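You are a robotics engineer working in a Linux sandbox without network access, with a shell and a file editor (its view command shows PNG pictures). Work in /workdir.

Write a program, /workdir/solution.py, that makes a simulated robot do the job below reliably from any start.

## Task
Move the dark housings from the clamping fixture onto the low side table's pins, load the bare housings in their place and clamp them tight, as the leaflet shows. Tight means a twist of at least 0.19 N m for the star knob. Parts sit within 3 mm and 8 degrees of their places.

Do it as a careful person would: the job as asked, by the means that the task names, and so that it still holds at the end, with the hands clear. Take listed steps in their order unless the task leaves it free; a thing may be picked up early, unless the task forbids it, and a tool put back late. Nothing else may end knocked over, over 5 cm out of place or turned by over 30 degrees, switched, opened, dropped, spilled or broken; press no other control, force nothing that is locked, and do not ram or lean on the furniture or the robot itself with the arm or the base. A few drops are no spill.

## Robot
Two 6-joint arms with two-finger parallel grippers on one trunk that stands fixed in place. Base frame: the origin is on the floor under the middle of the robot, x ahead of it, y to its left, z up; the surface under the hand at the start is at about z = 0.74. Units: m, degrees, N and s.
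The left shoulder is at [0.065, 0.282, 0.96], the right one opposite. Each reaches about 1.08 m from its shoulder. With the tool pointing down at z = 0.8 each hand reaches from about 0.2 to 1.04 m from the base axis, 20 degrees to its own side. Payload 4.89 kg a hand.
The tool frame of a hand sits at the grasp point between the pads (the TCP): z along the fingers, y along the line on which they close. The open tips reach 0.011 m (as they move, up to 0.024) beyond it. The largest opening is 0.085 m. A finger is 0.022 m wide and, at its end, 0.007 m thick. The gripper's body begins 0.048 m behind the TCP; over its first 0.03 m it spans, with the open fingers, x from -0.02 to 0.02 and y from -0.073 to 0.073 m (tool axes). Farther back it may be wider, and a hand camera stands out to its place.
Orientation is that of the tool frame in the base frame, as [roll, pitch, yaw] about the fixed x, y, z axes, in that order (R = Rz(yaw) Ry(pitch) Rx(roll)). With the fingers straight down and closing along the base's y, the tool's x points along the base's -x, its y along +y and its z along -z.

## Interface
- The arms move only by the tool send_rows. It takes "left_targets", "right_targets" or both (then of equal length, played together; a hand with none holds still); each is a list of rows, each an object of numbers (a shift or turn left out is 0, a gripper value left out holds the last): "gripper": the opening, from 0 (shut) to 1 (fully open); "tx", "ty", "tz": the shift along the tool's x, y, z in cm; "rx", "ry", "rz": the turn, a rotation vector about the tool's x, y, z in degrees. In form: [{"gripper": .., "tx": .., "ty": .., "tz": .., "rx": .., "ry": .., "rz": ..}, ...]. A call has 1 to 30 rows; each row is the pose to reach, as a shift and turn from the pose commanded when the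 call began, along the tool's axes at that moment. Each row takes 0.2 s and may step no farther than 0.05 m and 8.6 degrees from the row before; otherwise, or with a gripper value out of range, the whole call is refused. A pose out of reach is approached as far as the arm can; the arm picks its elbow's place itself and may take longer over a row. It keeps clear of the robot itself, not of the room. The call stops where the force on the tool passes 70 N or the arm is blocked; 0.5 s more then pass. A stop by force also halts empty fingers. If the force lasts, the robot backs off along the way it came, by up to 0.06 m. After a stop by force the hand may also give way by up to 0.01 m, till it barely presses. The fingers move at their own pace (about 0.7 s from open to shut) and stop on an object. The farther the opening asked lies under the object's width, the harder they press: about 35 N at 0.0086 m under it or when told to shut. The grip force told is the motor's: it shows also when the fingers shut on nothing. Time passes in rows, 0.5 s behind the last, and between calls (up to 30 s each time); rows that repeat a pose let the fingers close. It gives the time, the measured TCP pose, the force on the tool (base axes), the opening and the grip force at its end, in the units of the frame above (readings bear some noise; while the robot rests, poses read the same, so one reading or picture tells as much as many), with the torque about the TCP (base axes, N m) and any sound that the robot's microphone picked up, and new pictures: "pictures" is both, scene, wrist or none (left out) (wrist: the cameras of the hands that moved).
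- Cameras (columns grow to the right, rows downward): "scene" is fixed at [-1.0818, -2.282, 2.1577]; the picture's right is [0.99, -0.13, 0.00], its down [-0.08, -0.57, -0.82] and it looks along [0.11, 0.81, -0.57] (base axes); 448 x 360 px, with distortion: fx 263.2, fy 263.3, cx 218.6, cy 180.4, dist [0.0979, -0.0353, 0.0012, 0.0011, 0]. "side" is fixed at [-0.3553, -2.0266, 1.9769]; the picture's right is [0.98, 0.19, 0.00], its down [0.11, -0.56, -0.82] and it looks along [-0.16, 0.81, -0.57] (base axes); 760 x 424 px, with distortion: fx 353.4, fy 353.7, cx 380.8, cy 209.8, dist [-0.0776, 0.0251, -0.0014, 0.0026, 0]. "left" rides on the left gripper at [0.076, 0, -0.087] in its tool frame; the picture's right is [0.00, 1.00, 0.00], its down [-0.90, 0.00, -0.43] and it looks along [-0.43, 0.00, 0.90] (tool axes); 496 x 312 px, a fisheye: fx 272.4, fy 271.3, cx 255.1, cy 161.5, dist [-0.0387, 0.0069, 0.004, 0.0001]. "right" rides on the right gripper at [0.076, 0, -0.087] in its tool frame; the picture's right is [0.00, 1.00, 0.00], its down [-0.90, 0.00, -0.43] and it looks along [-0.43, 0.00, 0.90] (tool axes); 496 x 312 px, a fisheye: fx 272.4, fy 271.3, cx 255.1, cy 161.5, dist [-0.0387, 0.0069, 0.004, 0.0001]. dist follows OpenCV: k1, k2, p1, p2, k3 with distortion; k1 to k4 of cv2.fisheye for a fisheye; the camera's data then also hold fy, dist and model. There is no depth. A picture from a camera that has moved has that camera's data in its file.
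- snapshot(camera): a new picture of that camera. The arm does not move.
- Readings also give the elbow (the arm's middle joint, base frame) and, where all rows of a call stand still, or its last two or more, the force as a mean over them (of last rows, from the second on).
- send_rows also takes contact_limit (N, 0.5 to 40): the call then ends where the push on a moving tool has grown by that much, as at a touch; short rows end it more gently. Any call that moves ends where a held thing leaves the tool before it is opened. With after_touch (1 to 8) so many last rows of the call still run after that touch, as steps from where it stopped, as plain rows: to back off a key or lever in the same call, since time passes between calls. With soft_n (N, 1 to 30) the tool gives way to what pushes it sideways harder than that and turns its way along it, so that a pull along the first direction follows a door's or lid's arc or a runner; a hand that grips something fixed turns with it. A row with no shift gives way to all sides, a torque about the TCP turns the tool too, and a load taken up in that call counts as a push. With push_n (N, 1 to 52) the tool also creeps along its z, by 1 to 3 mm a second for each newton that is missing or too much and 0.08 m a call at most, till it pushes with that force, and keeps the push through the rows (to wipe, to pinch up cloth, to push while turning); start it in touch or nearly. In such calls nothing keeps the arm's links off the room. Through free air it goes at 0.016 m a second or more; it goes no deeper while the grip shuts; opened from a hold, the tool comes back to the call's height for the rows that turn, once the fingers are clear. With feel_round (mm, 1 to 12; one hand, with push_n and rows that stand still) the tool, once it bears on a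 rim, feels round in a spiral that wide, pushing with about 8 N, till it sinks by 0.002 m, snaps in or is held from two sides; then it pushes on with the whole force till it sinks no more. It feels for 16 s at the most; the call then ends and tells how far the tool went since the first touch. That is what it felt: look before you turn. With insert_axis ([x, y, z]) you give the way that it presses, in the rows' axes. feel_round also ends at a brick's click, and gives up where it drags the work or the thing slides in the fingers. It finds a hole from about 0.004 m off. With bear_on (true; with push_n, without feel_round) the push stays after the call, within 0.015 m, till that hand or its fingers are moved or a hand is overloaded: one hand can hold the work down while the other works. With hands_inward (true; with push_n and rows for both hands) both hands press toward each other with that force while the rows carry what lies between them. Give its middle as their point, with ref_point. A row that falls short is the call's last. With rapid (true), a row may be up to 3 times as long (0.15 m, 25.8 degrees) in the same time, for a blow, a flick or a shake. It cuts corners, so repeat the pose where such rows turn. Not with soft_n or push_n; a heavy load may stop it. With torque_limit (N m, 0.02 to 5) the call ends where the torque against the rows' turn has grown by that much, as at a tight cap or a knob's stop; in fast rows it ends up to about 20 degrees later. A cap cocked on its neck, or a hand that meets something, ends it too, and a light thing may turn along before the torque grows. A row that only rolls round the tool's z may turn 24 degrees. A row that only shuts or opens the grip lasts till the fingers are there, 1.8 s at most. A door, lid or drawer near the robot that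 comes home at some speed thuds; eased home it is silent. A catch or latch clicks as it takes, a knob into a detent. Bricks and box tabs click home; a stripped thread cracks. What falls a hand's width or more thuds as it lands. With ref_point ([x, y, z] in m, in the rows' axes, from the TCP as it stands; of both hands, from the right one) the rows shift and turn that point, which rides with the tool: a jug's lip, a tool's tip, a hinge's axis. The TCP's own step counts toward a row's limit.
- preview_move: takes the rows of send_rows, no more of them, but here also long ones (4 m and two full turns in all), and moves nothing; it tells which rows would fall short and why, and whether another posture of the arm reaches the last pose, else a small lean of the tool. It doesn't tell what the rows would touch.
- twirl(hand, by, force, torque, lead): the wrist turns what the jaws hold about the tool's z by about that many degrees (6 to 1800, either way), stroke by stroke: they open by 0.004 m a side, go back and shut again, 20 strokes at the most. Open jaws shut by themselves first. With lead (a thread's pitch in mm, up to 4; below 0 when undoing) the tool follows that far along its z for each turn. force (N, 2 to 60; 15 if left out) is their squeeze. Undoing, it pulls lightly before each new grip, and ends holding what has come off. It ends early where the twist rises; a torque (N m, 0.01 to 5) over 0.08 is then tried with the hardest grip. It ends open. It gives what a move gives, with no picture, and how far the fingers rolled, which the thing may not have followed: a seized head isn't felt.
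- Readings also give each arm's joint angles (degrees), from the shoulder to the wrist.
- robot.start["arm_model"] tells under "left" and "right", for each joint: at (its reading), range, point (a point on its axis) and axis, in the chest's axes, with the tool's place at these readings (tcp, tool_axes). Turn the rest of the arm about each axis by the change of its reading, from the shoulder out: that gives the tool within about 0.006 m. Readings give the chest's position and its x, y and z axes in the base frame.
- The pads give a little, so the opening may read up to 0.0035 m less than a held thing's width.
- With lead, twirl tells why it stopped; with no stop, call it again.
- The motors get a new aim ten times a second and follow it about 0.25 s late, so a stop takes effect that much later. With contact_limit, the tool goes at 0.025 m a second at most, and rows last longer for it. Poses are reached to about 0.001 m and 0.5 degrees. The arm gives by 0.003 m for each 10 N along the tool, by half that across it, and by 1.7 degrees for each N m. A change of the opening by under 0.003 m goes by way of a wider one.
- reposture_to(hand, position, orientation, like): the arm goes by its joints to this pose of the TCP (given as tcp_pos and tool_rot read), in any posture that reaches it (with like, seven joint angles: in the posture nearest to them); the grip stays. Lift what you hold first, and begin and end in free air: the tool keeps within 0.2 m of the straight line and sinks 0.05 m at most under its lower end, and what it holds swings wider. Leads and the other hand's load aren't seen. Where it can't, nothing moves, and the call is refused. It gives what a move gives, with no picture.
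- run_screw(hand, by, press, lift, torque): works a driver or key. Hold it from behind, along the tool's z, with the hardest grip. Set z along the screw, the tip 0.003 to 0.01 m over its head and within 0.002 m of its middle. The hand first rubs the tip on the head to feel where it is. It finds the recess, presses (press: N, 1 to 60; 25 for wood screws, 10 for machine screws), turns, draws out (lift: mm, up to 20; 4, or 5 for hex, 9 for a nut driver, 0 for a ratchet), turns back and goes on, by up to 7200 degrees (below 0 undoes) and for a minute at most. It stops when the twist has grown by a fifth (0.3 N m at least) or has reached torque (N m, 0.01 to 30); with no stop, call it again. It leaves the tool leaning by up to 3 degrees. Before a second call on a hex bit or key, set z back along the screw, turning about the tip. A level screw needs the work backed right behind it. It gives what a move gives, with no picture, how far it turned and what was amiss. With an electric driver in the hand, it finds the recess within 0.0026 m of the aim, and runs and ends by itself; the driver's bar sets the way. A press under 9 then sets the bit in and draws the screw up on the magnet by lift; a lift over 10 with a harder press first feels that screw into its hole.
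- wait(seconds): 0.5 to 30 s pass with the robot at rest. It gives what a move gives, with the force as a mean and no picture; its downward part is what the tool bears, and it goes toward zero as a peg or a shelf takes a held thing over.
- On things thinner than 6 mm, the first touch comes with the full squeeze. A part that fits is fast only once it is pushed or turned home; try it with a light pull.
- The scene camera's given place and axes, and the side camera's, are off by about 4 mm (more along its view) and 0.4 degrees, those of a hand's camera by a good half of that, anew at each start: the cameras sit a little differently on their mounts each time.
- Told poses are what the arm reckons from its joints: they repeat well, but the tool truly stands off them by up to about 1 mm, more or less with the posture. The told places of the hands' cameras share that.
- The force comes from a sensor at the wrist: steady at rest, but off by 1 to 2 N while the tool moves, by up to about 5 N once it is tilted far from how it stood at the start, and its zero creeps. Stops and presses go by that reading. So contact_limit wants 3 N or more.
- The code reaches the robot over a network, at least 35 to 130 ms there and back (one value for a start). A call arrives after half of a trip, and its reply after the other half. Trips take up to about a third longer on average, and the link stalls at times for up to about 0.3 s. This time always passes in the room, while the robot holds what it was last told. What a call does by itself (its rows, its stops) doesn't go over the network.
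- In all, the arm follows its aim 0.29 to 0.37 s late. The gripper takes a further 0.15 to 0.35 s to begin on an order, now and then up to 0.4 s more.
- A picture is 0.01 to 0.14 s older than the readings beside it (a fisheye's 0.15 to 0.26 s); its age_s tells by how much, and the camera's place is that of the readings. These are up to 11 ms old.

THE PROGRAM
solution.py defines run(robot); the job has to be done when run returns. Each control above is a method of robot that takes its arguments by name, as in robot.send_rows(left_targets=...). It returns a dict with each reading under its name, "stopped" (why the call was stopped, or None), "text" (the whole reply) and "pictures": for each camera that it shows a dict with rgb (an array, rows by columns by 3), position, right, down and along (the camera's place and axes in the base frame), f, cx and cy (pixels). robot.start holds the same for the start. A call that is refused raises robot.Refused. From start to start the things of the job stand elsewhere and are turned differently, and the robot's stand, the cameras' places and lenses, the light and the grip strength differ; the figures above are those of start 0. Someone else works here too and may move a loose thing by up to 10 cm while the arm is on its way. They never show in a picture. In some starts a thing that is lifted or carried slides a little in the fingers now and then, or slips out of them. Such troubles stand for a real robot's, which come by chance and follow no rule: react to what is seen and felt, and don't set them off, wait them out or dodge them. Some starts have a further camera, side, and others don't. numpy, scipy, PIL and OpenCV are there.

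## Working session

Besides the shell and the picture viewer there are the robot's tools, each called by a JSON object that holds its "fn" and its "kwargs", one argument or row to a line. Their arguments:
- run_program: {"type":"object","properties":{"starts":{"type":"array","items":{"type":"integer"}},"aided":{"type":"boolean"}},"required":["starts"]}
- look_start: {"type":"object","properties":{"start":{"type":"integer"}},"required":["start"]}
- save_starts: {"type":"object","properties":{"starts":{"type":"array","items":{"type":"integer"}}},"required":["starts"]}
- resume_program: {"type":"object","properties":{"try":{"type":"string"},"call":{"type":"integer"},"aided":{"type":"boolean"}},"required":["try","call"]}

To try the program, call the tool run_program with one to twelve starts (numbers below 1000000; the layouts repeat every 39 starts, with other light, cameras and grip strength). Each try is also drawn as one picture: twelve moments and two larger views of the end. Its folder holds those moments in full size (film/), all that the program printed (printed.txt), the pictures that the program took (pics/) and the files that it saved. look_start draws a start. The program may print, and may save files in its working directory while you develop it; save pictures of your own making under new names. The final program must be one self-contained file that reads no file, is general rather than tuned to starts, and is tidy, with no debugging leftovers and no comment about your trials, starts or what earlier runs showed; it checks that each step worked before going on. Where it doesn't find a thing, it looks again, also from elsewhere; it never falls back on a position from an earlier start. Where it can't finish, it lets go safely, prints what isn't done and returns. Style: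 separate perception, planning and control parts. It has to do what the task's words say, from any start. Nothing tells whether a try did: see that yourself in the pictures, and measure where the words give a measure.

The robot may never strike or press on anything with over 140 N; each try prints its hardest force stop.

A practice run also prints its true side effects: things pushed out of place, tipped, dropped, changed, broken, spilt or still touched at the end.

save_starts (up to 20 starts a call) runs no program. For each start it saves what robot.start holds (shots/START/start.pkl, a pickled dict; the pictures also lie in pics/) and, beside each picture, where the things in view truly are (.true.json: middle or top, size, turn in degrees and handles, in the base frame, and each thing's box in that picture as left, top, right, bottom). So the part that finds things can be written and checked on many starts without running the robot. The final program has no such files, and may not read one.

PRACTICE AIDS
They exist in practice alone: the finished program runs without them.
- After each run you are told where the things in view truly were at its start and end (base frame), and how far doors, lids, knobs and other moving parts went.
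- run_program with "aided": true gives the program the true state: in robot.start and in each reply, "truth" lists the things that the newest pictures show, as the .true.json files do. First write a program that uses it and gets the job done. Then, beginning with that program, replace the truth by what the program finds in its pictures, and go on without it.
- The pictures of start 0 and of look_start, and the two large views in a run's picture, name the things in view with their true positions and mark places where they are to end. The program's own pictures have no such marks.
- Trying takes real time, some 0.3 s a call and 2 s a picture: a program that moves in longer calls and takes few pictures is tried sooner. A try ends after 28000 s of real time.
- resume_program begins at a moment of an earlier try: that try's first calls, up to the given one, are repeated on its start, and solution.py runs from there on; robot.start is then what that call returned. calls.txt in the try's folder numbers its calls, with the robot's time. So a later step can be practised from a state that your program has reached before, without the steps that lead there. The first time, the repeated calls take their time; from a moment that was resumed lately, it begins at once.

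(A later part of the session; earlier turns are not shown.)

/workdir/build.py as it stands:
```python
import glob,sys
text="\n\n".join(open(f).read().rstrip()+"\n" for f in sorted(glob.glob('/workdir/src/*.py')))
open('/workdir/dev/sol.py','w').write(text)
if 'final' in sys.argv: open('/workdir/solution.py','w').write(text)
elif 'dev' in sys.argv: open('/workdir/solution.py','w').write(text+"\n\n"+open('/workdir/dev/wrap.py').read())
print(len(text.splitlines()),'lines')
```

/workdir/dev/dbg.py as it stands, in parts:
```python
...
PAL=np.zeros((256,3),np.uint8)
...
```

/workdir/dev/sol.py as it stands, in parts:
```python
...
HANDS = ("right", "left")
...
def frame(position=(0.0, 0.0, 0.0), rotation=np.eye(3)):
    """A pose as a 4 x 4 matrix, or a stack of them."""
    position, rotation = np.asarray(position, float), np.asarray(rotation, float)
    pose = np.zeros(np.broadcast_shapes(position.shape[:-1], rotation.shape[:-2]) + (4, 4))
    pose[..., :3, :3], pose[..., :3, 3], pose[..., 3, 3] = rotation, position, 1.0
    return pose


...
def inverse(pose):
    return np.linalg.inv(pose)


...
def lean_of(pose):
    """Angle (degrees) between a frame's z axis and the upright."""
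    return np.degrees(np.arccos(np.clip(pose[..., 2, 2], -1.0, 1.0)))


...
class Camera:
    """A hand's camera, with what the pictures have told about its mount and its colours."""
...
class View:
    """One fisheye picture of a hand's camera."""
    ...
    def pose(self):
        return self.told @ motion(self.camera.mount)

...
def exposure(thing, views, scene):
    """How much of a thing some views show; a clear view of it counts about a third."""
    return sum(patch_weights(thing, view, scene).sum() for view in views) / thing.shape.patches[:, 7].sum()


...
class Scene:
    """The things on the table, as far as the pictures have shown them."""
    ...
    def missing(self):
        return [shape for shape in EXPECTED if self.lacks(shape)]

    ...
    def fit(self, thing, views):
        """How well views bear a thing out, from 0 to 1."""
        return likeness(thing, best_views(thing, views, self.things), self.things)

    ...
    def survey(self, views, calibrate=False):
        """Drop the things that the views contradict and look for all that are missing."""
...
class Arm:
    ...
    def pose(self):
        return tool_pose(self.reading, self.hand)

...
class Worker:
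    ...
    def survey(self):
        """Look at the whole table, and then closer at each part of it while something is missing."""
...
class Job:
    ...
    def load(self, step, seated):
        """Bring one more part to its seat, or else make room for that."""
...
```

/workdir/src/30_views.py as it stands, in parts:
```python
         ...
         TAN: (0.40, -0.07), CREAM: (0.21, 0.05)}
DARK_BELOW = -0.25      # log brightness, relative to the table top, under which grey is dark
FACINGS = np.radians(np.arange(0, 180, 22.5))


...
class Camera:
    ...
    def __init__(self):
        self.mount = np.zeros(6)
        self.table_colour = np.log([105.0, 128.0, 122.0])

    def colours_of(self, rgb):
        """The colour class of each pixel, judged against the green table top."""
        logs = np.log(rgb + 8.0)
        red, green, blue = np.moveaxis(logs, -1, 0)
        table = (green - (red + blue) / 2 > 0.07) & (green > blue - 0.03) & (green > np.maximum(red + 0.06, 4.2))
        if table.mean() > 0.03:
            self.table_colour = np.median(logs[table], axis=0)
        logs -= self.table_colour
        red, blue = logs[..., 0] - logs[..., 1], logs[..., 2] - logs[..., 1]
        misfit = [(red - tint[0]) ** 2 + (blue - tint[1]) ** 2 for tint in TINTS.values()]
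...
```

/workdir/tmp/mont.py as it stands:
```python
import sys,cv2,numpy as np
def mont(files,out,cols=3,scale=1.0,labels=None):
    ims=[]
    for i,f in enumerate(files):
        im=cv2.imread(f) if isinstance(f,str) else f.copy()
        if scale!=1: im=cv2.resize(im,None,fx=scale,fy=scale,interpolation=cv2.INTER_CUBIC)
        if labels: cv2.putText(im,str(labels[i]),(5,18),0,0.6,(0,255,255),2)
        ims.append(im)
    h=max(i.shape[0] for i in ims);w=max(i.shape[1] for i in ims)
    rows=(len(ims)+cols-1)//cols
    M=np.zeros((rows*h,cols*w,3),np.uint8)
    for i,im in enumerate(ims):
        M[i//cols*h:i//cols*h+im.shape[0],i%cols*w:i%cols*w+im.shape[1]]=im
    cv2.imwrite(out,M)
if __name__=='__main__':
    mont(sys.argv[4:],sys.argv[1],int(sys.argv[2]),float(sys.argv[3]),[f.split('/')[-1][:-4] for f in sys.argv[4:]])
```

```bash
cd /workdir; cat dev/dbg.py | head -50; cat > tmp/t40.py <<'EOF'
# t40.py RUN [N] : replay the first survey of an unaided run from its saved pictures
import sys,glob,os,json,time; sys.path+=['/workdir/dev']
from sol import *
def reading(f):
    j=json.load(open(f[:-4]+'.json')); hand=f.split('_')[-1][:-4]
    j['rgb']=cv2.imread(f)[...,::-1].copy()
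    cam=frame(j['position'],Rotation.from_matrix(np.transpose([j['right'],j['down'],j['along']])).as_matrix())
    mount=frame((0.076,0,-0.087),Rotation.from_matrix(np.transpose([[0,1,0],[-.903,0,-.43],[-.43,0,.903]])).as_matrix())
    T=cam@inverse(mount)
    return {'pictures':{hand:j},f'{hand}_tcp_pos':T[:3,3],f'{hand}_tool_rot':Rotation.from_matrix(T[:3,:3]).as_euler('xyz',degrees=True),f'{hand}_gripper_width':.0853},hand
def first_views(run,n=12):
    F=[f for f in sorted(glob.glob(f'/workdir/runs/{run}/pics/*.png')) if f.endswith(('left.png','right.png'))][:n]
    C={h:Camera() for h in HANDS}; V=[]
    for f in F:
        r,h=reading(f); v=View(C[h],r,h); v.f=f; V.append(v)
    return V
def show(S,V):
    for t in S.things:
        R=t.pose[:3,:3]; print(f"  {t.shape.name:14s} {np.round(t.middle,3)} yaw {np.degrees(np.arctan2(R[1,0],R[0,0])):.0f} lean {lean_of(t.pose):.0f} fit {S.fit(t,V):.2f} ex {exposure(t,V,S.things):.2f}")
    print('missing',[m.name for m in S.missing()])
if __name__=='__main__':
    V=first_views(sys.argv[1]); S=Scene(); t0=time.time(); S.survey(V,calibrate=True); print(time.time()-t0); show(S,V)
EOF
python3 build.py; md5sum solution.py; python3 tmp/t40.py 028_start70033; python3 tmp/mont.py tmp/m.png 3 1 $(ls runs/028_start70033/pics/*{left,right}.png | sort | head -12)
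```

```text
import sys,pickle,time; sys.path+=['/workdir/dev','/workdir/tmp']
from sol import *
import sol
from mont import mont
PAL=np.zeros((256,3),np.uint8)
for k,c in {GREEN:(60,130,60),DARK:(20,20,20),LIGHT:(190,190,190),YELLOW:(0,255,255),BLUE:(255,90,0),TAN:(40,120,255),CREAM:(200,235,255),MASKED:(120,0,120)}.items(): PAL[k]=c
def load(path,cams=None):
    L=pickle.load(open(path,'rb')); cams=cams or {h:Camera() for h in HANDS}; V=[]
    for r in L:
        for h in HANDS:
            if h in r.get('pictures',{}):
                v=View(cams[h],r,h); v.r=r; v.hand=h; v.rgb=r['pictures'][h]['rgb']; V.append(v)
    return V,cams,L
def truth(L):
    T={}
    for r in L:
        t=r.get('truth'); t=t['things'] if isinstance(t,dict) else (t or [])
        for x in t: T[(x['name'],round(x['centre'][0],2),round(x['centre'][1],2))]=x
    out=[]
    for x in T.values():
        if not any(y['name']==x['name'] and np.linalg.norm(np.subtract(y['centre'],x['centre']))<.01 for y in out): out.append(x)
    return out

def draw(v,things,scene=None,zoom=1,crop=None,res=False):
    im=cv2.resize(v.rgb[...,::-1],None,fx=zoom,fy=zoom,interpolation=cv2.INTER_CUBIC)
    for t in things:
        c=visible_contours(t,v,scene if scene is not None else things)
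        if not len(c): continue
        uv=(v.project(c[:,:3])+.5)*zoom-.5
        for u in uv: cv2.circle(im,(int(u[0]*16),int(u[1]*16)),12 if zoom>1 else 6,(0,0,255),-1,cv2.LINE_AA,4)
    if crop is not None:
        u=(v.project(crop[0])*zoom).astype(int); r=crop[1]
        im=cv2.copyMakeBorder(im,r,r,r,r,cv2.BORDER_CONSTANT); u=np.clip(u,0,[496*zoom,312*zoom]); im=im[u[1]:u[1]+2*r,u[0]:u[0]+2*r]
    return im
def ps(t):
    m=t.middle; R=t.pose[:3,:3]
    return f"{t.shape.name:13s} ({m[0]:.4f} {m[1]:7.4f} {m[2]:.4f}) yaw {np.degrees(np.arctan2(R[1,0],R[0,0])):6.1f} lean {lean_of(t.pose):4.1f}"

def stream(path):
    out=[]
    with open(path,'rb') as f:
        while True:
            try: out.append(pickle.load(f))
            except EOFError: return out
BY={s.name:s for s in EXPECTED}
def state(run,call):
    """scene, cameras, hold at the last dump <= call"""
    n,T,m,tab,hold=[s for s in stream(f'/workdir/runs/{run}/states.pks') if s[0]<=call][-1]
    S=Scene(); S.things=[Thing(BY[a],p) for a,p in T]; S.table=tab
    C={h:Camera() for h in HANDS}
1949 lines
bb039865e45299396d50995002763a93  solution.py
32.77224588394165
  side table     [ 0.644 -0.536  0.782] yaw -0 lean 0 fit 0.40 ex 4.32
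  spider         [0.659 0.294 0.75 ] yaw 83 lean 0 fit 0.60 ex 3.03
  bare housing   [0.641 0.111 0.782] yaw 93 lean 0 fit 0.34 ex 1.95
  dark housing   [ 0.801 -0.277  0.782] yaw 98 lean 0 fit 0.33 ex 1.74
  bare housing   [0.87  0.099 0.782] yaw 125 lean 0 fit 0.30 ex 1.59
missing ['fixture', 'leaflet', 'dark housing', 'bare housing', 'star knob']
```

View /workdir/tmp/m.png

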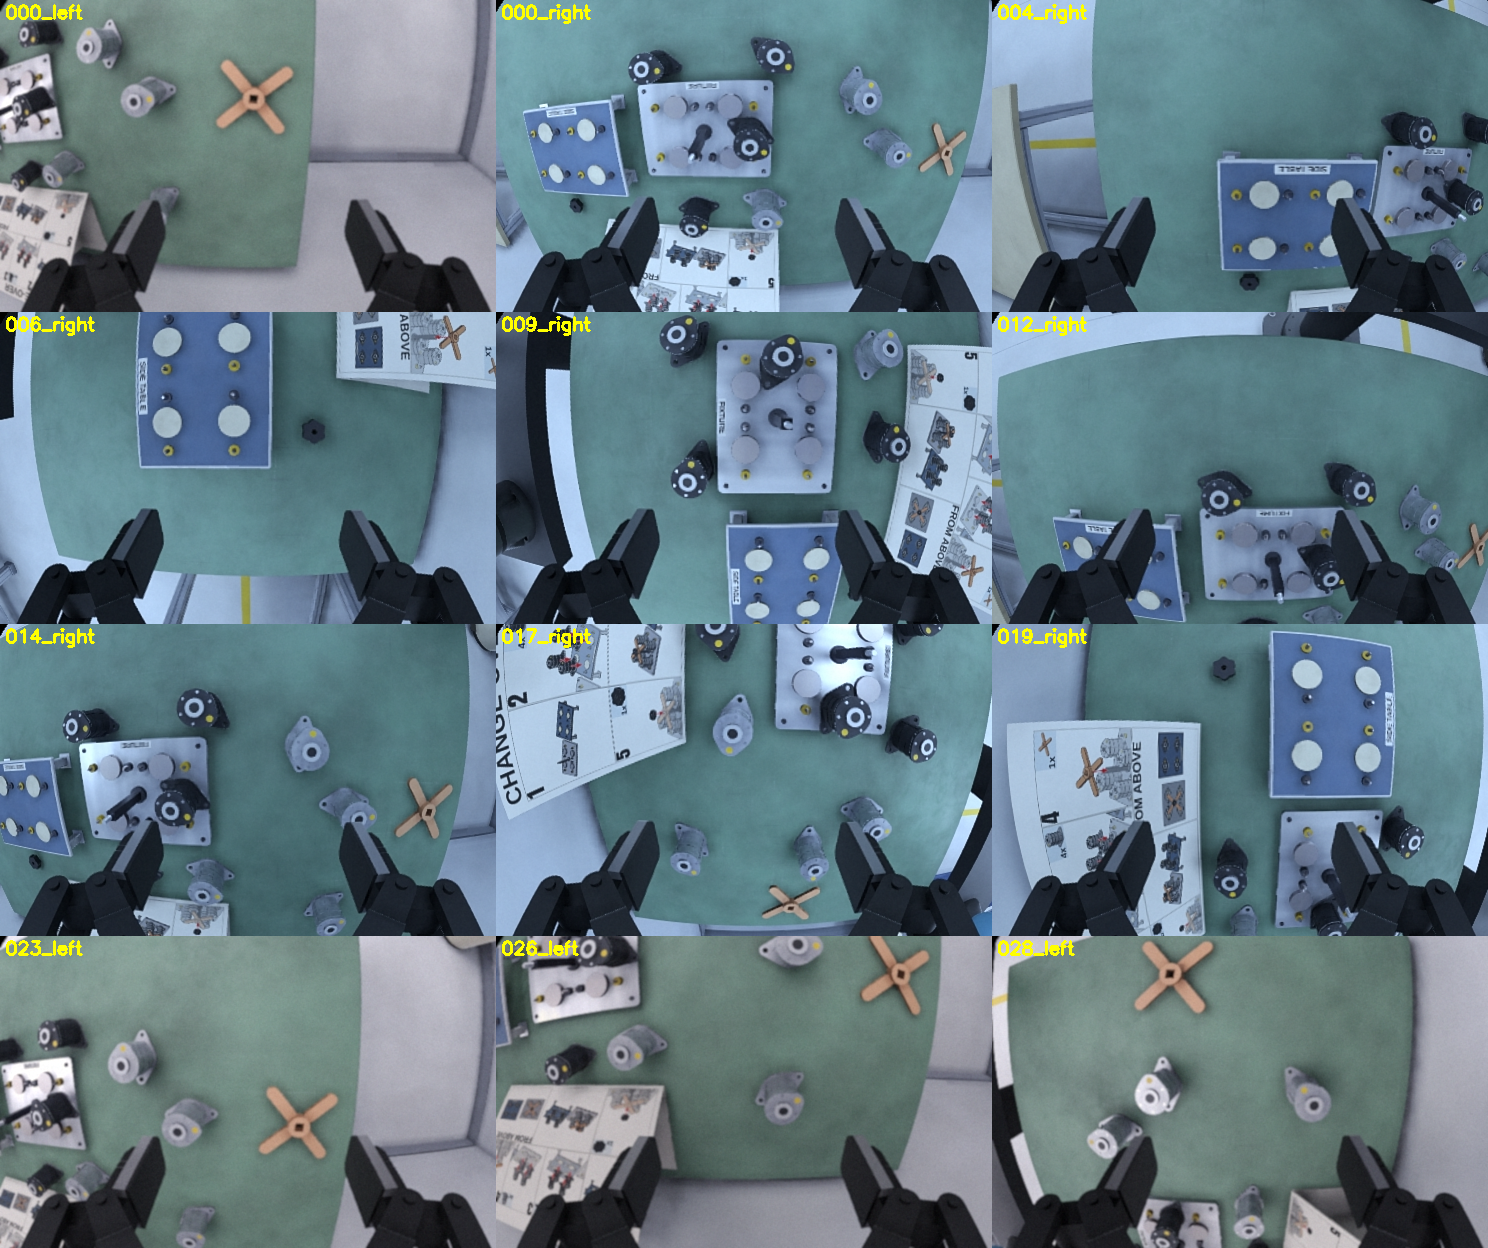

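```bash
cd /workdir; cat > tmp/t41.py <<'EOF'
import sys; sys.path+=['/workdir/tmp']
from t40 import *
from dbg import PAL,mont
V=first_views(sys.argv[1])
for v in V:
    rgb=cv2.GaussianBlur(cv2.imread(v.f)[...,::-1].astype(np.float32),(0,0),.7); logs=np.log(rgb+8)
    red,green,blue=np.moveaxis(logs,-1,0)
    table=(green-(red+blue)/2>0.07)&(green>blue-0.03)&(green>np.maximum(red+0.06,4.2))
    c=np.median(logs[table],axis=0) if table.any() else 0
    print(os.path.basename(v.f),f'{table.mean():.2f}',np.round(np.exp(c)-8), np.round(c-c[1],3))
mont([PAL[v.colours] for v in V],'tmp/m.png',3)
EOF
python3 tmp/t41.py 028_start70033
```

```text
000_left.png 0.37 [105. 128. 121.] [-0.184  0.    -0.058]
000_right.png 0.01 [ 92. 131. 133.] [-0.324  0.     0.019]
004_right.png 0.01 [ 80. 112. 113.] [-0.317  0.     0.003]
006_right.png 0.00 [108. 124. 113.] [-0.13   0.    -0.091]
009_right.png 0.01 [ 71. 104. 105.] [-0.342  0.     0.012]
012_right.png 0.01 [ 80. 118. 118.] [-0.357  0.    -0.003]
014_right.png 0.02 [ 81. 117. 120.] [-0.346  0.     0.021]
017_right.png 0.01 [ 94. 132. 134.] [-0.319  0.     0.016]
019_right.png 0.00 [ 77. 106. 106.] [-0.295  0.    -0.005]
023_left.png 0.52 [114. 138. 130.] [-0.179  0.    -0.055]
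026_left.png 0.42 [ 95. 116. 109.] [-0.184  0.    -0.059]
028_left.png 0.56 [108. 129. 123.] [-0.171  0.    -0.049]
```

View /workdir/tmp/m.png

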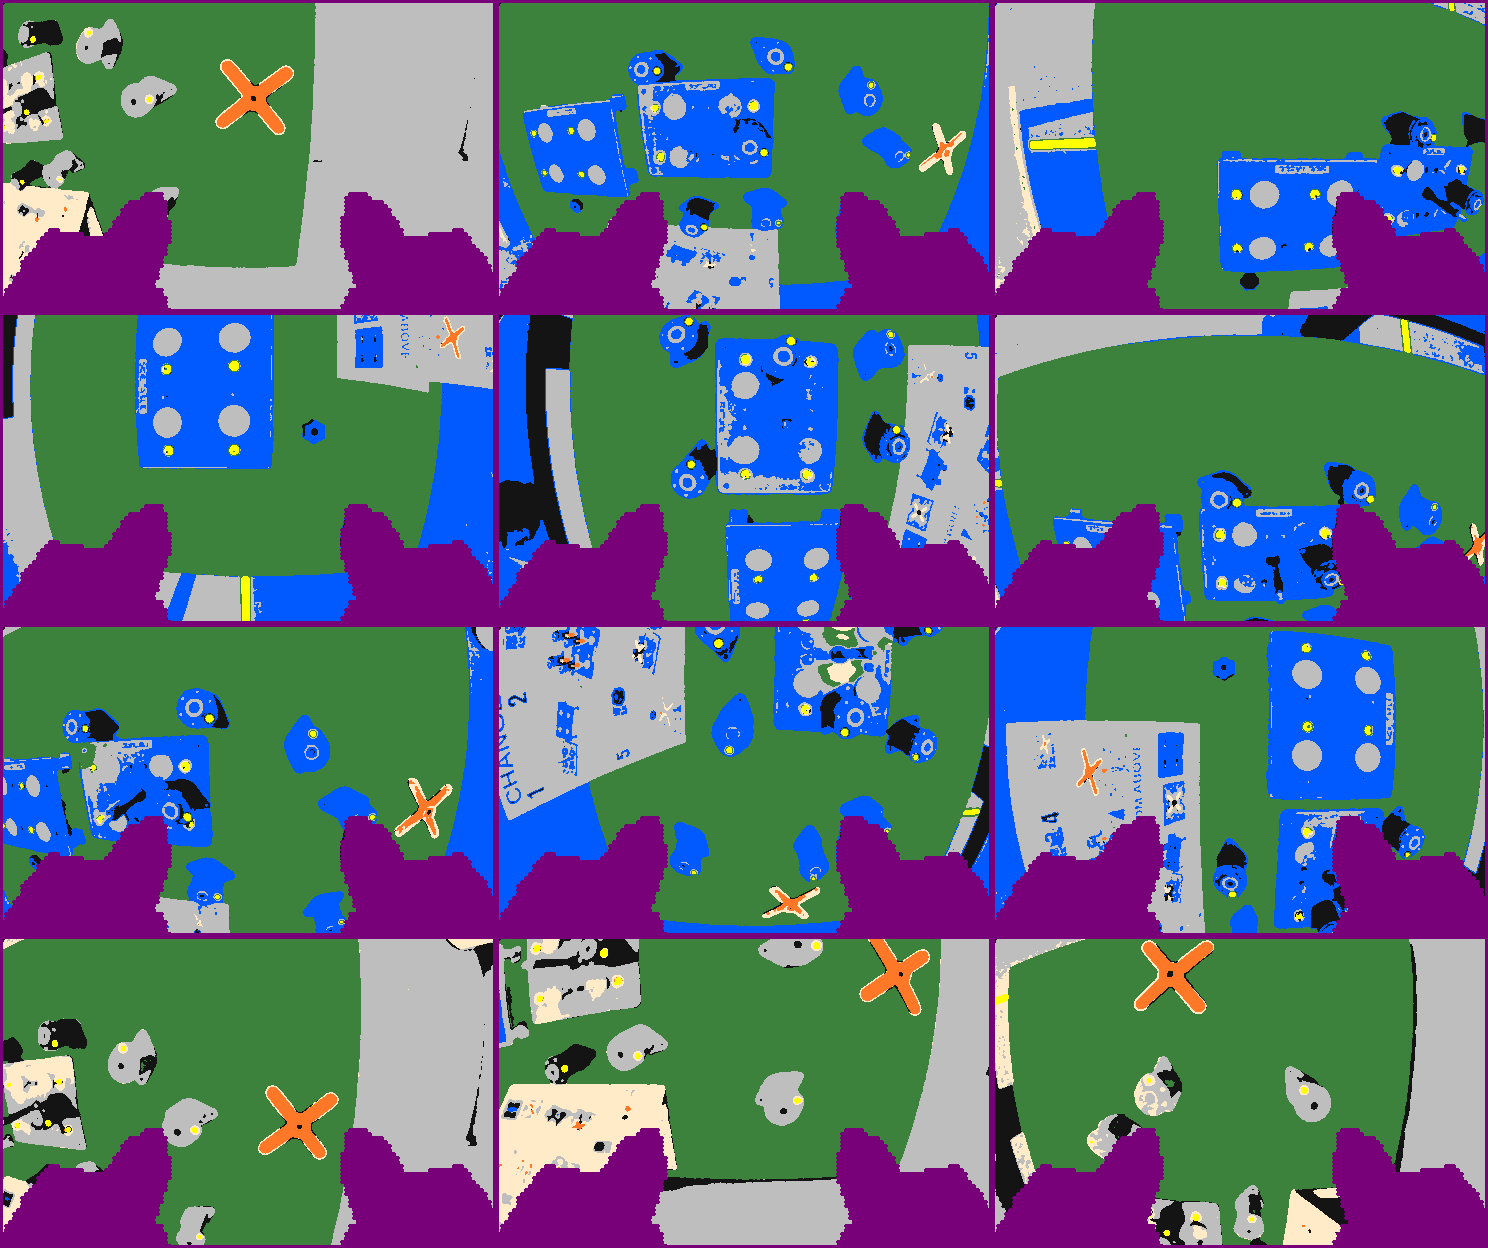

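```bash
cd /workdir; ls shots | wc -l; cat > tmp/t42.py <<'EOF'
import sys,glob,os,cv2,numpy as np
rows=[];seen=set()
for f in sorted(glob.glob('/workdir/runs/*/pics/000_*.png')+glob.glob('/workdir/shots/*/pics/*.png')):
    if not f.endswith(('left.png','right.png')): continue
    key=(f.split('/')[3].split('start')[-1],f.split('_')[-1])
    if key in seen: continue
    seen.add(key)
    logs=np.log(cv2.GaussianBlur(cv2.imread(f)[...,::-1].astype(np.float32),(0,0),.7)+8)
    r,g,b=np.moveaxis(logs,-1,0); gr=g-(r+b)/2
    lit=g>4.0; top=np.percentile(gr[lit],92); m=lit&(np.abs(gr-top)<.04)
    c=np.median(logs[m],axis=0)
    old=((gr>0.07)&(g>b-0.03)&(g>np.maximum(r+0.06,4.2))).mean()
    rows.append((key,m.mean(),old,c[0]-c[1],c[2]-c[1],c[1]-(c[0]+c[2])/2,c[1],f))
A=np.array([r[1:7] for r in rows]); print(len(A))
for n,c in zip('share old r-g b-g greenness g'.split(),A.T): print(f'{n:10s}',np.round(np.percentile(c,[0,1,5,50,95,99,100]),3), 'sd',c.std().round(3))
print('corr',np.corrcoef(A[:,2],A[:,3])[0,1])
for r in sorted(rows,key=lambda r:r[2]/r[1])[:10]: print(r[0],np.round(r[1:7],3))
import pickle; pickle.dump(rows,open('/workdir/tmp/casts.pkl','wb'))
EOF
python3 tmp/t42.py
```

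```text
39
324
share      [0.008 0.318 0.348 0.445 0.54  0.581 0.601] sd 0.069
old        [0.014 0.263 0.356 0.456 0.555 0.589 0.618] sd 0.074
r-g        [-0.35  -0.297 -0.256 -0.22  -0.176 -0.123 -0.085] sd 0.029
b-g        [-0.539 -0.088 -0.062 -0.032 -0.001  0.022  0.043] sd 0.042
greenness  [0.078 0.099 0.109 0.126 0.141 0.152 0.331] sd 0.018
g          [4.485 4.636 4.715 4.868 4.994 5.06  5.071] sd 0.092
corr -0.5600112925984773
('70033', 'right.png') [ 0.506  0.014 -0.346  0.043  0.152  4.973]
('70010', 'left.png') [ 0.369  0.019 -0.35   0.042  0.154  4.949]
('15', 'left.png') [ 0.524  0.185 -0.248  0.031  0.108  5.071]
('70021', 'left.png') [ 0.444  0.292 -0.085 -0.07   0.078  4.905]
('70025', 'left.png') [ 0.356  0.254 -0.228  0.022  0.103  4.964]
('4038', 'right.png') [ 0.433  0.32  -0.112 -0.059  0.085  4.818]
('70002', 'right.png') [ 0.556  0.411 -0.272  0.023  0.125  4.831]
('2010', 'right.png') [ 0.476  0.359 -0.247  0.019  0.114  4.875]
('35', 'left.png') [ 0.424  0.365 -0.239  0.016  0.112  5.064]
('4077', 'right.png') [ 0.375  0.348 -0.292  0.009  0.141  4.821]
```

{"fn": "save_starts", "kwargs": {
  "starts": [81001,81002,81003,81004,81005,81006,81007,81008,81009,81010,81011,81012,81013,81014,81015,81016,81017,81018,81019,81020]
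}}

```text
shots/81001: start.pkl, pics/000_scene.true.json, pics/000_right.true.json, pics/000_left.true.json, pics/000_side.true.json
shots/81002: start.pkl, pics/000_scene.true.json, pics/000_right.true.json, pics/000_left.true.json, pics/000_side.true.json
shots/81003: start.pkl, pics/000_scene.true.json, pics/000_right.true.json, pics/000_left.true.json, pics/000_side.true.json
shots/81004: start.pkl, pics/000_scene.true.json, pics/000_right.true.json, pics/000_left.true.json, pics/000_side.true.json
shots/81005: start.pkl, pics/000_scene.true.json, pics/000_right.true.json, pics/000_left.true.json, pics/000_side.true.json
shots/81006: start.pkl, pics/000_scene.true.json, pics/000_right.true.json, pics/000_left.true.json, pics/000_side.true.json
shots/81007: start.pkl, pics/000_scene.true.json, pics/000_right.true.json, pics/000_left.true.json, pics/000_side.true.json
shots/81008: start.pkl, pics/000_scene.true.json, pics/000_right.true.json, pics/000_left.true.json, pics/000_side.true.json
shots/81009: start.pkl, pics/000_scene.true.json, pics/000_right.true.json, pics/000_left.true.json, pics/000_side.true.json
shots/81010: start.pkl, pics/000_scene.true.json, pics/000_right.true.json, pics/000_left.true.json, pics/000_side.true.json
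shots/81011: start.pkl, pics/000_scene.true.json, pics/000_right.true.json, pics/000_left.true.json, pics/000_side.true.json
shots/81012: start.pkl, pics/000_scene.true.json, pics/000_right.true.json, pics/000_left.true.json, pics/000_side.true.json
shots/81013: start.pkl, pics/000_scene.true.json, pics/000_right.true.json, pics/000_left.true.json, pics/000_side.true.json
shots/81014: start.pkl, pics/000_scene.true.json, pics/000_right.true.json, pics/000_left.true.json, pics/000_side.true.json
shots/81015: start.pkl, pics/000_scene.true.json, pics/000_right.true.json, pics/000_left.true.json, pics/000_side.true.json
shots/81016: start.pkl, pics/000_scene.true.json, pics/000_right.true.json, pics/000_left.true.json, pics/000_side.true.json
shots/81017: start.pkl, pics/000_scene.true.json, pics/000_right.true.json, pics/000_left.true.json, pics/000_side.true.json
shots/81018: start.pkl, pics/000_scene.true.json, pics/000_right.true.json, pics/000_left.true.json, pics/000_side.true.json
shots/81019: start.pkl, pics/000_scene.true.json, pics/000_right.true.json, pics/000_left.true.json, pics/000_side.true.json
shots/81020: start.pkl, pics/000_scene.true.json, pics/000_right.true.json, pics/000_left.true.json, pics/000_side.true.json
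```

```bash
cd /workdir; python3 tmp/t42.py; python3 - <<'EOF'
import pickle,numpy as np,sys
sys.path+=['/workdir/tmp']; from mont import mont
R=pickle.load(open('/workdir/tmp/casts.pkl','rb'))
for lo,hi in ((0,100),(1000,7000),(70000,71000),(81000,99999)):
    A=np.array([r[1:7] for r in R if lo<=int(r[0][0])<hi and r[1]>.1]); print(lo,len(A),A[:,2:].mean(0).round(3),A[:,2:].std(0).round(3))
odd=sorted(R,key=lambda r:r[1])[:2]+sorted(R,key=lambda r:-r[3])[:4]+sorted(R,key=lambda r:r[3])[:3]
mont([r[7] for r in odd],'/workdir/tmp/m.png',3,.8,[' '.join(r[0]) for r in odd])
EOF
```

```text
364
share      [0.008 0.315 0.348 0.448 0.54  0.586 0.601] sd 0.068
old        [0.014 0.278 0.356 0.46  0.555 0.593 0.618] sd 0.072
r-g        [-0.35  -0.294 -0.256 -0.22  -0.176 -0.125 -0.085] sd 0.029
b-g        [-0.539 -0.084 -0.062 -0.031 -0.001  0.022  0.043] sd 0.04
greenness  [0.078 0.101 0.109 0.125 0.141 0.152 0.331] sd 0.017
g          [4.485 4.63  4.715 4.869 4.994 5.056 5.071] sd 0.092
corr -0.5624104621351381
('70033', 'right.png') [ 0.506  0.014 -0.346  0.043  0.152  4.973]
('70010', 'left.png') [ 0.369  0.019 -0.35   0.042  0.154  4.949]
('15', 'left.png') [ 0.524  0.185 -0.248  0.031  0.108  5.071]
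('70021', 'left.png') [ 0.444  0.292 -0.085 -0.07   0.078  4.905]
('70025', 'left.png') [ 0.356  0.254 -0.228  0.022  0.103  4.964]
('4038', 'right.png') [ 0.433  0.32  -0.112 -0.059  0.085  4.818]
('70002', 'right.png') [ 0.556  0.411 -0.272  0.023  0.125  4.831]
('81008', 'right.png') [ 0.444  0.335 -0.238  0.019  0.11   4.745]
('2010', 'right.png') [ 0.476  0.359 -0.247  0.019  0.114  4.875]
('35', 'left.png') [ 0.424  0.365 -0.239  0.016  0.112  5.064]
0 76 [-0.216 -0.032  0.124  4.865] [0.018 0.02  0.009 0.094]
1000 174 [-0.22  -0.033  0.126  4.863] [0.028 0.02  0.01  0.084]
70000 72 [-0.217 -0.032  0.125  4.866] [0.036 0.023 0.012 0.091]
81000 40 [-0.219 -0.027  0.123  4.867] [0.021 0.018 0.008 0.095]
```

View /workdir/tmp/m.png

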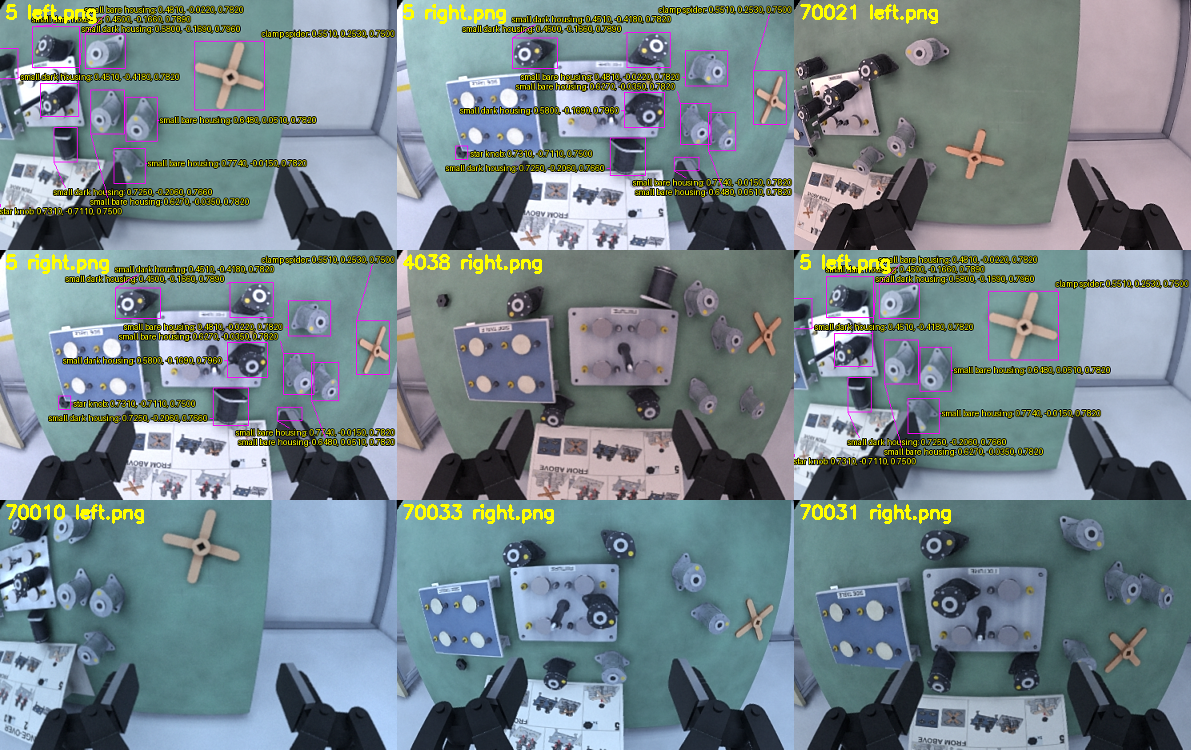

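```bash
cd /workdir; cp -r src src_bak9; python3 - <<'EOF'
p='src/30_views.py'; s=open(p).read()
s=s.replace('''DARK_BELOW = -0.25      # log brightness, relative to the table top, under which grey is dark
''','''DARK_BELOW = -0.25      # log brightness, relative to the table top, under which grey is dark
GREENNESS = np.array([-0.6, 1.0, -0.4])     # weights of the log channels
''')
s=s.replace('''        self.table_colour = np.log([105.0, 128.0, 122.0])

    def colours_of(self, rgb):
        """The colour class of each pixel, judged against the green table top."""
        logs = np.log(rgb + 8.0)
        red, green, blue = np.moveaxis(logs, -1, 0)
        table = (green - (red + blue) / 2 > 0.07) & (green > blue - 0.03) & (green > np.maximum(red + 0.06, 4.2))
        if table.mean() > 0.03:
            self.table_colour = np.median(logs[table], axis=0)
        logs -= self.table_colour
''','''        self.table_colour = np.log([128.0, 128.0, 128.0])

    def colours_of(self, rgb):
        """The colour class of each pixel, judged against the table top: the greenest large area seen so far."""
        logs = np.log(rgb + 8.0)
        greenness = np.where(logs[..., 1] > 4.1, logs @ GREENNESS, -1.0)
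        table = greenness > max(np.percentile(greenness, 94), self.table_colour @ GREENNESS) - 0.06
        if table.mean() > 0.03:
            self.table_colour = np.median(logs[table], axis=0)
        logs -= self.table_colour
''')
open(p,'w').write(s)
EOF
python3 build.py; cat > tmp/t43.py <<'EOF'
# old vs new table colour over whole runs
import sys,glob,os; sys.path+=['/workdir/dev','/workdir']
import numpy as np,cv2, sol, final_v2 as old
for d in sorted(sum([glob.glob('/workdir/runs/'+a) for a in sys.argv[1:]],[])):
    out=[]
    for h in ('left','right'):
        a,b=old.Camera(),sol.Camera(); D=[];T=[];F=sorted(glob.glob(f'{d}/pics/*_{h}.png'))[:150]
        for f in F:
            rgb=cv2.GaussianBlur(cv2.imread(f)[...,::-1].astype(np.float32),(0,0),.7)
            ca,cb=a.colours_of(rgb),b.colours_of(rgb); D.append((ca!=cb).mean()); t=b.table_colour; T.append([t[0]-t[1],t[2]-t[1],t[1],t[1]-a.table_colour[1]])
        T=np.array(T); dev=np.abs(T-np.median(T,0)).max(0)
        out.append(f"{h} diff mean {np.mean(D):.3f} max {np.max(D):.3f}@{os.path.basename(F[np.argmax(D)])[:3]} drift {np.round(dev,2)}")
    print(os.path.basename(d)[9:],*out,flush=True)
EOF
(python3 tmp/t43.py '025_*' '027_start7001*' > tmp/a.txt &  python3 tmp/t43.py '027_start7002*' '028_*' > tmp/b.txt; wait); cat tmp/a.txt tmp/b.txt; python3 tmp/t40.py 028_start70033
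```

```text
1950 lines
70001 left diff mean 0.001 max 0.008@364 drift [0.03 0.02 0.09 0.  ] right diff mean 0.003 max 0.016@394 drift [0.02 0.01 0.18 0.01]
70002 left diff mean 0.003 max 0.011@276 drift [0.03 0.02 0.09 0.03] right diff mean 0.016 max 0.085@254 drift [0.02 0.01 0.27 0.16]
70003 left diff mean 0.001 max 0.002@030 drift [0.01 0.01 0.1  0.  ] right diff mean 0.003 max 0.015@187 drift [0.03 0.02 0.21 0.03]
70004 left diff mean 0.000 max 0.002@000 drift [0.02 0.01 0.09 0.  ] right diff mean 0.003 max 0.027@221 drift [0.02 0.01 0.24 0.01]
70005 left diff mean 0.001 max 0.002@263 drift [0.02 0.01 0.14 0.01] right diff mean 0.004 max 0.038@215 drift [0.03 0.01 0.24 0.02]
70006 left diff mean 0.000 max 0.001@312 drift [0.02 0.01 0.15 0.  ] right diff mean 0.004 max 0.019@006 drift [0.02 0.01 0.31 0.01]
70007 left diff mean 0.001 max 0.003@356 drift [0.02 0.01 0.07 0.  ] right diff mean 0.003 max 0.031@257 drift [0.02 0.02 0.19 0.01]
70008 left diff mean 0.003 max 0.023@289 drift [0.04 0.02 0.11 0.02] right diff mean 0.006 max 0.076@204 drift [0.03 0.02 0.17 0.03]
70009 left diff mean 0.001 max 0.005@275 drift [0.01 0.01 0.12 0.  ] right diff mean 0.004 max 0.045@414 drift [0.03 0.02 0.23 0.01]
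70010 left diff mean 0.245 max 0.501@000 drift [0.01 0.01 0.11 0.11] right diff mean 0.003 max 0.022@298 drift [0.03 0.02 0.24 0.03]
70011 left diff mean 0.003 max 0.010@270 drift [0.03 0.02 0.09 0.02] right diff mean 0.003 max 0.012@160 drift [0.03 0.01 0.23 0.02]
70012 left diff mean 0.001 max 0.003@284 drift [0.03 0.02 0.19 0.  ] right diff mean 0.002 max 0.010@266 drift [0.02 0.01 0.3  0.02]
70013 left diff mean 0.007 max 0.025@295 drift [0.01 0.01 0.1  0.04] right diff mean 0.004 max 0.027@039 drift [0.03 0.02 0.29 0.01]
70014 left diff mean 0.001 max 0.003@229 drift [0.04 0.02 0.09 0.01] right diff mean 0.004 max 0.028@159 drift [0.03 0.01 0.3  0.02]
70015 left diff mean 0.001 max 0.002@266 drift [0.03 0.02 0.21 0.  ] right diff mean 0.003 max 0.021@006 drift [0.02 0.01 0.24 0.01]
70016 left diff mean 0.002 max 0.011@268 drift [0.04 0.02 0.15 0.01] right diff mean 0.004 max 0.024@326 drift [0.02 0.01 0.23 0.05]
70017 left diff mean 0.001 max 0.005@306 drift [0.01 0.01 0.11 0.01] right diff mean 0.003 max 0.017@042 drift [0.02 0.01 0.33 0.02]
70018 left diff mean 0.007 max 0.022@307 drift [0.02 0.01 0.09 0.05] right diff mean 0.004 max 0.048@221 drift [0.02 0.02 0.24 0.04]
70019 left diff mean 0.005 max 0.019@309 drift [0.04 0.01 0.13 0.04] right diff mean 0.006 max 0.083@210 drift [0.03 0.02 0.21 0.05]
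70020 left diff mean 0.005 max 0.043@319 drift [0.02 0.01 0.12 0.07] right diff mean 0.003 max 0.027@276 drift [0.03 0.02 0.25 0.02]
70021 left diff mean 0.016 max 0.053@263 drift [0.02 0.01 0.12 0.07] right diff mean 0.003 max 0.024@008 drift [0.02 0.02 0.28 0.01]
70022 left diff mean 0.000 max 0.001@028 drift [0.01 0.01 0.13 0.  ] right diff mean 0.002 max 0.016@278 drift [0.02 0.01 0.22 0.04]
70023 left diff mean 0.006 max 0.027@253 drift [0.05 0.02 0.13 0.01] right diff mean 0.004 max 0.063@205 drift [0.04 0.02 0.28 0.05]
70024 left diff mean 0.002 max 0.003@343 drift [0.02 0.01 0.14 0.01] right diff mean 0.003 max 0.033@006 drift [0.03 0.02 0.24 0.01]
70025 left diff mean 0.011 max 0.075@269 drift [0.04 0.02 0.12 0.14] right diff mean 0.004 max 0.031@004 drift [0.03 0.02 0.23 0.01]
70026 left diff mean 0.004 max 0.016@337 drift [0.01 0.01 0.08 0.04] right diff mean 0.004 max 0.036@006 drift [0.03 0.02 0.2  0.02]
70027 left diff mean 0.001 max 0.004@118 drift [0.03 0.02 0.1  0.  ] right diff mean 0.003 max 0.019@055 drift [0.02 0.02 0.32 0.01]
70028 left diff mean 0.001 max 0.004@030 drift [0.01 0.01 0.14 0.01] right diff mean 0.003 max 0.020@290 drift [0.06 0.02 0.31 0.04]
70029 left diff mean 0.002 max 0.025@178 drift [0.02 0.01 0.1  0.01] right diff mean 0.002 max 0.009@040 drift [0.02 0.01 0.22 0.03]
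70030 left diff mean 0.002 max 0.012@338 drift [0.05 0.02 0.08 0.02] right diff mean 0.004 max 0.021@004 drift [0.02 0.01 0.22 0.01]
70031 left diff mean 0.000 max 0.001@028 drift [0.01 0.01 0.07 0.  ] right diff mean 0.005 max 0.024@006 drift [0.02 0.01 0.2  0.06]
70032 left diff mean 0.002 max 0.009@329 drift [0.05 0.02 0.1  0.01] right diff mean 0.004 max 0.024@293 drift [0.02 0.02 0.19 0.05]
70033 left diff mean 0.001 max 0.007@741 drift [0.03 0.01 0.13 0.01] right diff mean 0.261 max 0.489@424 drift [0.02 0.01 0.26 0.27]
70034 left diff mean 0.003 max 0.015@272 drift [0.01 0.01 0.12 0.03] right diff mean 0.003 max 0.018@006 drift [0.02 0.01 0.21 0.02]
70035 left diff mean 0.000 max 0.001@028 drift [0.01 0.01 0.15 0.  ] right diff mean 0.004 max 0.029@006 drift [0.03 0.01 0.27 0.01]
70036 left diff mean 0.002 max 0.022@325 drift [0.02 0.01 0.11 0.03] right diff mean 0.003 max 0.026@160 drift [0.03 0.01 0.24 0.02]
12.628723621368408
  leaflet        [ 0.955 -0.313  0.872] yaw -1 lean 0 fit 0.55 ex 3.22
  fixture        [ 0.624 -0.251  0.812] yaw 0 lean 0 fit 0.66 ex 6.14
  side table     [ 0.644 -0.536  0.782] yaw -0 lean 0 fit 0.74 ex 4.33
  spider         [0.658 0.294 0.75 ] yaw 83 lean 0 fit 0.81 ex 3.03
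  star knob      [ 0.814 -0.611  0.75 ] yaw 33 lean 0 fit 0.68 ex 1.54
  bare housing   [ 0.781 -0.133  0.782] yaw 79 lean 0 fit 0.62 ex 2.35
  bare housing   [0.87  0.099 0.782] yaw 125 lean 0 fit 0.61 ex 1.59
  bare housing   [0.641 0.111 0.782] yaw 93 lean 0 fit 0.57 ex 1.95
  bare housing   [0.539 0.028 0.782] yaw 175 lean 0 fit 0.58 ex 2.04
  dark housing   [ 0.623 -0.164  0.796] yaw 64 lean 0 fit 0.52 ex 2.89
  dark housing   [ 0.483 -0.127  0.782] yaw 52 lean 0 fit 0.52 ex 2.16
  dark housing   [ 0.494 -0.334  0.782] yaw 77 lean 0 fit 0.50 ex 2.00
  dark housing   [ 0.801 -0.277  0.782] yaw 98 lean 0 fit 0.48 ex 1.73
missing []
```

```bash
cd /workdir; cat > tmp/t44.py <<'EOF'
import sys,glob,os,pickle; sys.path+=['/workdir/dev']
import numpy as np,cv2,sol
R=[r for r in pickle.load(open('/workdir/tmp/casts.pkl','rb')) if r[0][0]!='5']; out=[]
for r in R:
    rgb=cv2.imread(r[7])[...,::-1].astype(np.float32); c=sol.Camera(); col=c.colours_of(cv2.GaussianBlur(rgb,(0,0),.7))
    tab=cv2.erode((col==sol.GREEN).astype(np.uint8),np.ones((9,9)))>0
    g=rgb.mean(-1); noise=(g-cv2.GaussianBlur(g,(0,0),1.5))[tab].std()
    cn=rgb[...,0]-rgb[...,1]; cnoise=(cn-cv2.GaussianBlur(cn,(0,0),2))[tab].std()
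    gr=lambda s:np.hypot(*[cv2.Sobel(cv2.GaussianBlur(g,(0,0),s) if s else g,-1,*o,scale=.125) for o in((1,0),(0,1))])
    a,b=gr(0)[200:],gr(2)[200:]; m=(b>10)&(b>=cv2.dilate(b,np.ones((3,3)))*.93); sharp=np.median(a[m]/b[m])
    black=np.percentile(g[280:],10); sat=(rgb.max(-1)>252).mean()
    out.append((r[0],noise,cnoise,sharp,np.exp(c.table_colour[1])-8,black,sat))
A=np.array([o[1:] for o in out])
for i,n in enumerate('noise cnoise sharp table black sat'.split()):
    o=np.argsort(A[:,i]); print(f'{n:7s}',np.round(np.percentile(A[:,i],[0,1,5,50,95,99,100]),2),'lo',[''.join(out[k][0])[:-4] for k in o[:3]],'hi',[''.join(out[k][0])[:-4] for k in o[-3:]])
EOF
python3 tmp/t44.py
cat > tmp/t45.py <<'EOF'
# survey under exaggerated camera faults
import sys; sys.path+=['/workdir/tmp']
import t40; from t40 import *
rng=np.random.default_rng(1)
FX={'none':lambda x:x,'blue':lambda x:x*(.82,1,1.14),'pink':lambda x:x*(1.2,1,.92),'green':lambda x:x*(.88,1,.88),'magenta':lambda x:x*(1.12,1,1.12),
 'dark':lambda x:x*.6,'bright':lambda x:x*1.4,'blur':lambda x:cv2.GaussianBlur(x,(0,0),1.2),'grain':lambda x:x+rng.normal(0,6,x.shape)}
base=t40.reading
for run in sys.argv[1:]:
    ref=None
    for name,fx in FX.items():
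        def reading(f):
            r,h=base(f); p=r['pictures'][h]; p['rgb']=np.clip(fx(p['rgb'].astype(np.float32)),0,255).astype(np.uint8); return r,h
        t40.reading=reading
        V=first_views(run); S=Scene(); S.survey(V,calibrate=True); ref=ref or S.things
        err=max(min([np.linalg.norm(t.middle-u.middle) for u in ref if u.shape is t.shape] or [1]) for t in S.things)
        fits=[S.fit(t,V) for t in S.things]
        print(run[9:],f'{name:8s} least fit {min(fits):.2f} ({S.things[np.argmin(fits)].shape.name}) off {err*1e3:.1f} mm missing',[m.name for m in S.missing()],flush=True)
EOF
export OMP_NUM_THREADS=1 OPENBLAS_NUM_THREADS=1; (python3 tmp/t45.py 028_start70027 028_start70034 > tmp/a.txt & python3 tmp/t45.py 027_start70020 027_start70013 > tmp/b.txt; wait); cat tmp/a.txt tmp/b.txt
```

```text
noise   [0.61 0.65 0.71 1.14 2.04 2.13 2.17] lo ['70032right', '5038right', '5037right'] hi ['70009right', '81004left', '81011left']
cnoise  [0.56 0.56 0.58 0.84 1.46 1.55 1.56] lo ['70032right', '70011right', '81015left'] hi ['81004left', '4054right', '18left']
sharp   [1.82 1.83 1.9  2.27 2.62 2.65 2.69] lo ['70012left', '3left', '1033left'] hi ['1029left', '70021left', '12left']
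table   [ 90.94  96.04 103.86 122.2  139.51 149.   151.32] lo ['70032right', '81006left', '28right'] hi ['35left', '2014left', '15left']
black   [11.67 15.   17.33 22.33 27.33 29.46 31.  ] lo ['81006left', '33left', '4032right'] hi ['1035right', '15left', '70004right']
sat     [0.   0.   0.   0.   0.01 0.01 0.03] lo ['1left', '1right', '9left'] hi ['70032left', '15left', '35left']
70027 none     least fit 0.48 (dark housing) off 0.0 mm missing []
70027 blue     least fit 0.48 (dark housing) off 0.0 mm missing []
70027 pink     least fit 0.48 (dark housing) off 0.1 mm missing []
70027 green    least fit 0.48 (dark housing) off 0.1 mm missing []
70027 magenta  least fit 0.48 (dark housing) off 0.1 mm missing []
70027 dark     least fit 0.47 (dark housing) off 0.2 mm missing []
70027 bright   least fit 0.46 (dark housing) off 0.1 mm missing []
70027 blur     least fit 0.39 (dark housing) off 0.3 mm missing []
70027 grain    least fit 0.46 (dark housing) off 0.2 mm missing []
70034 none     least fit 0.46 (dark housing) off 0.0 mm missing []
70034 blue     least fit 0.46 (dark housing) off 0.0 mm missing []
70034 pink     least fit 0.46 (dark housing) off 0.0 mm missing []
70034 green    least fit 0.13 (star knob) off 10.4 mm missing []
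70034 magenta  least fit 0.46 (dark housing) off 0.0 mm missing []
70034 dark     least fit 0.44 (dark housing) off 0.1 mm missing []
70034 bright   least fit 0.46 (dark housing) off 0.1 mm missing []
70034 blur     least fit 0.35 (dark housing) off 0.3 mm missing []
70034 grain    least fit 0.44 (dark housing) off 0.2 mm missing []
70020 none     least fit 0.42 (dark housing) off 0.0 mm missing []
70020 blue     least fit 0.42 (dark housing) off 0.1 mm missing []
70020 pink     least fit 0.41 (dark housing) off 0.1 mm missing []
70020 green    least fit 0.41 (dark housing) off 0.1 mm missing []
70020 magenta  least fit 0.42 (dark housing) off 0.0 mm missing []
70020 dark     least fit 0.39 (dark housing) off 0.1 mm missing []
70020 bright   least fit 0.40 (dark housing) off 0.3 mm missing []
70020 blur     least fit 0.33 (dark housing) off 0.9 mm missing []
70020 grain    least fit 0.40 (dark housing) off 0.2 mm missing []
70013 none     least fit 0.47 (bare housing) off 0.0 mm missing []
70013 blue     least fit 0.47 (bare housing) off 0.0 mm missing []
70013 pink     least fit 0.46 (bare housing) off 0.0 mm missing []
70013 green    least fit 0.47 (bare housing) off 0.0 mm missing []
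70013 magenta  least fit 0.47 (bare housing) off 0.0 mm missing []
70013 dark     least fit 0.44 (bare housing) off 0.0 mm missing []
70013 bright   least fit 0.44 (bare housing) off 0.2 mm missing []
70013 blur     least fit 0.35 (bare housing) off 0.3 mm missing []
70013 grain    least fit 0.45 (bare housing) off 0.0 mm missing []
```

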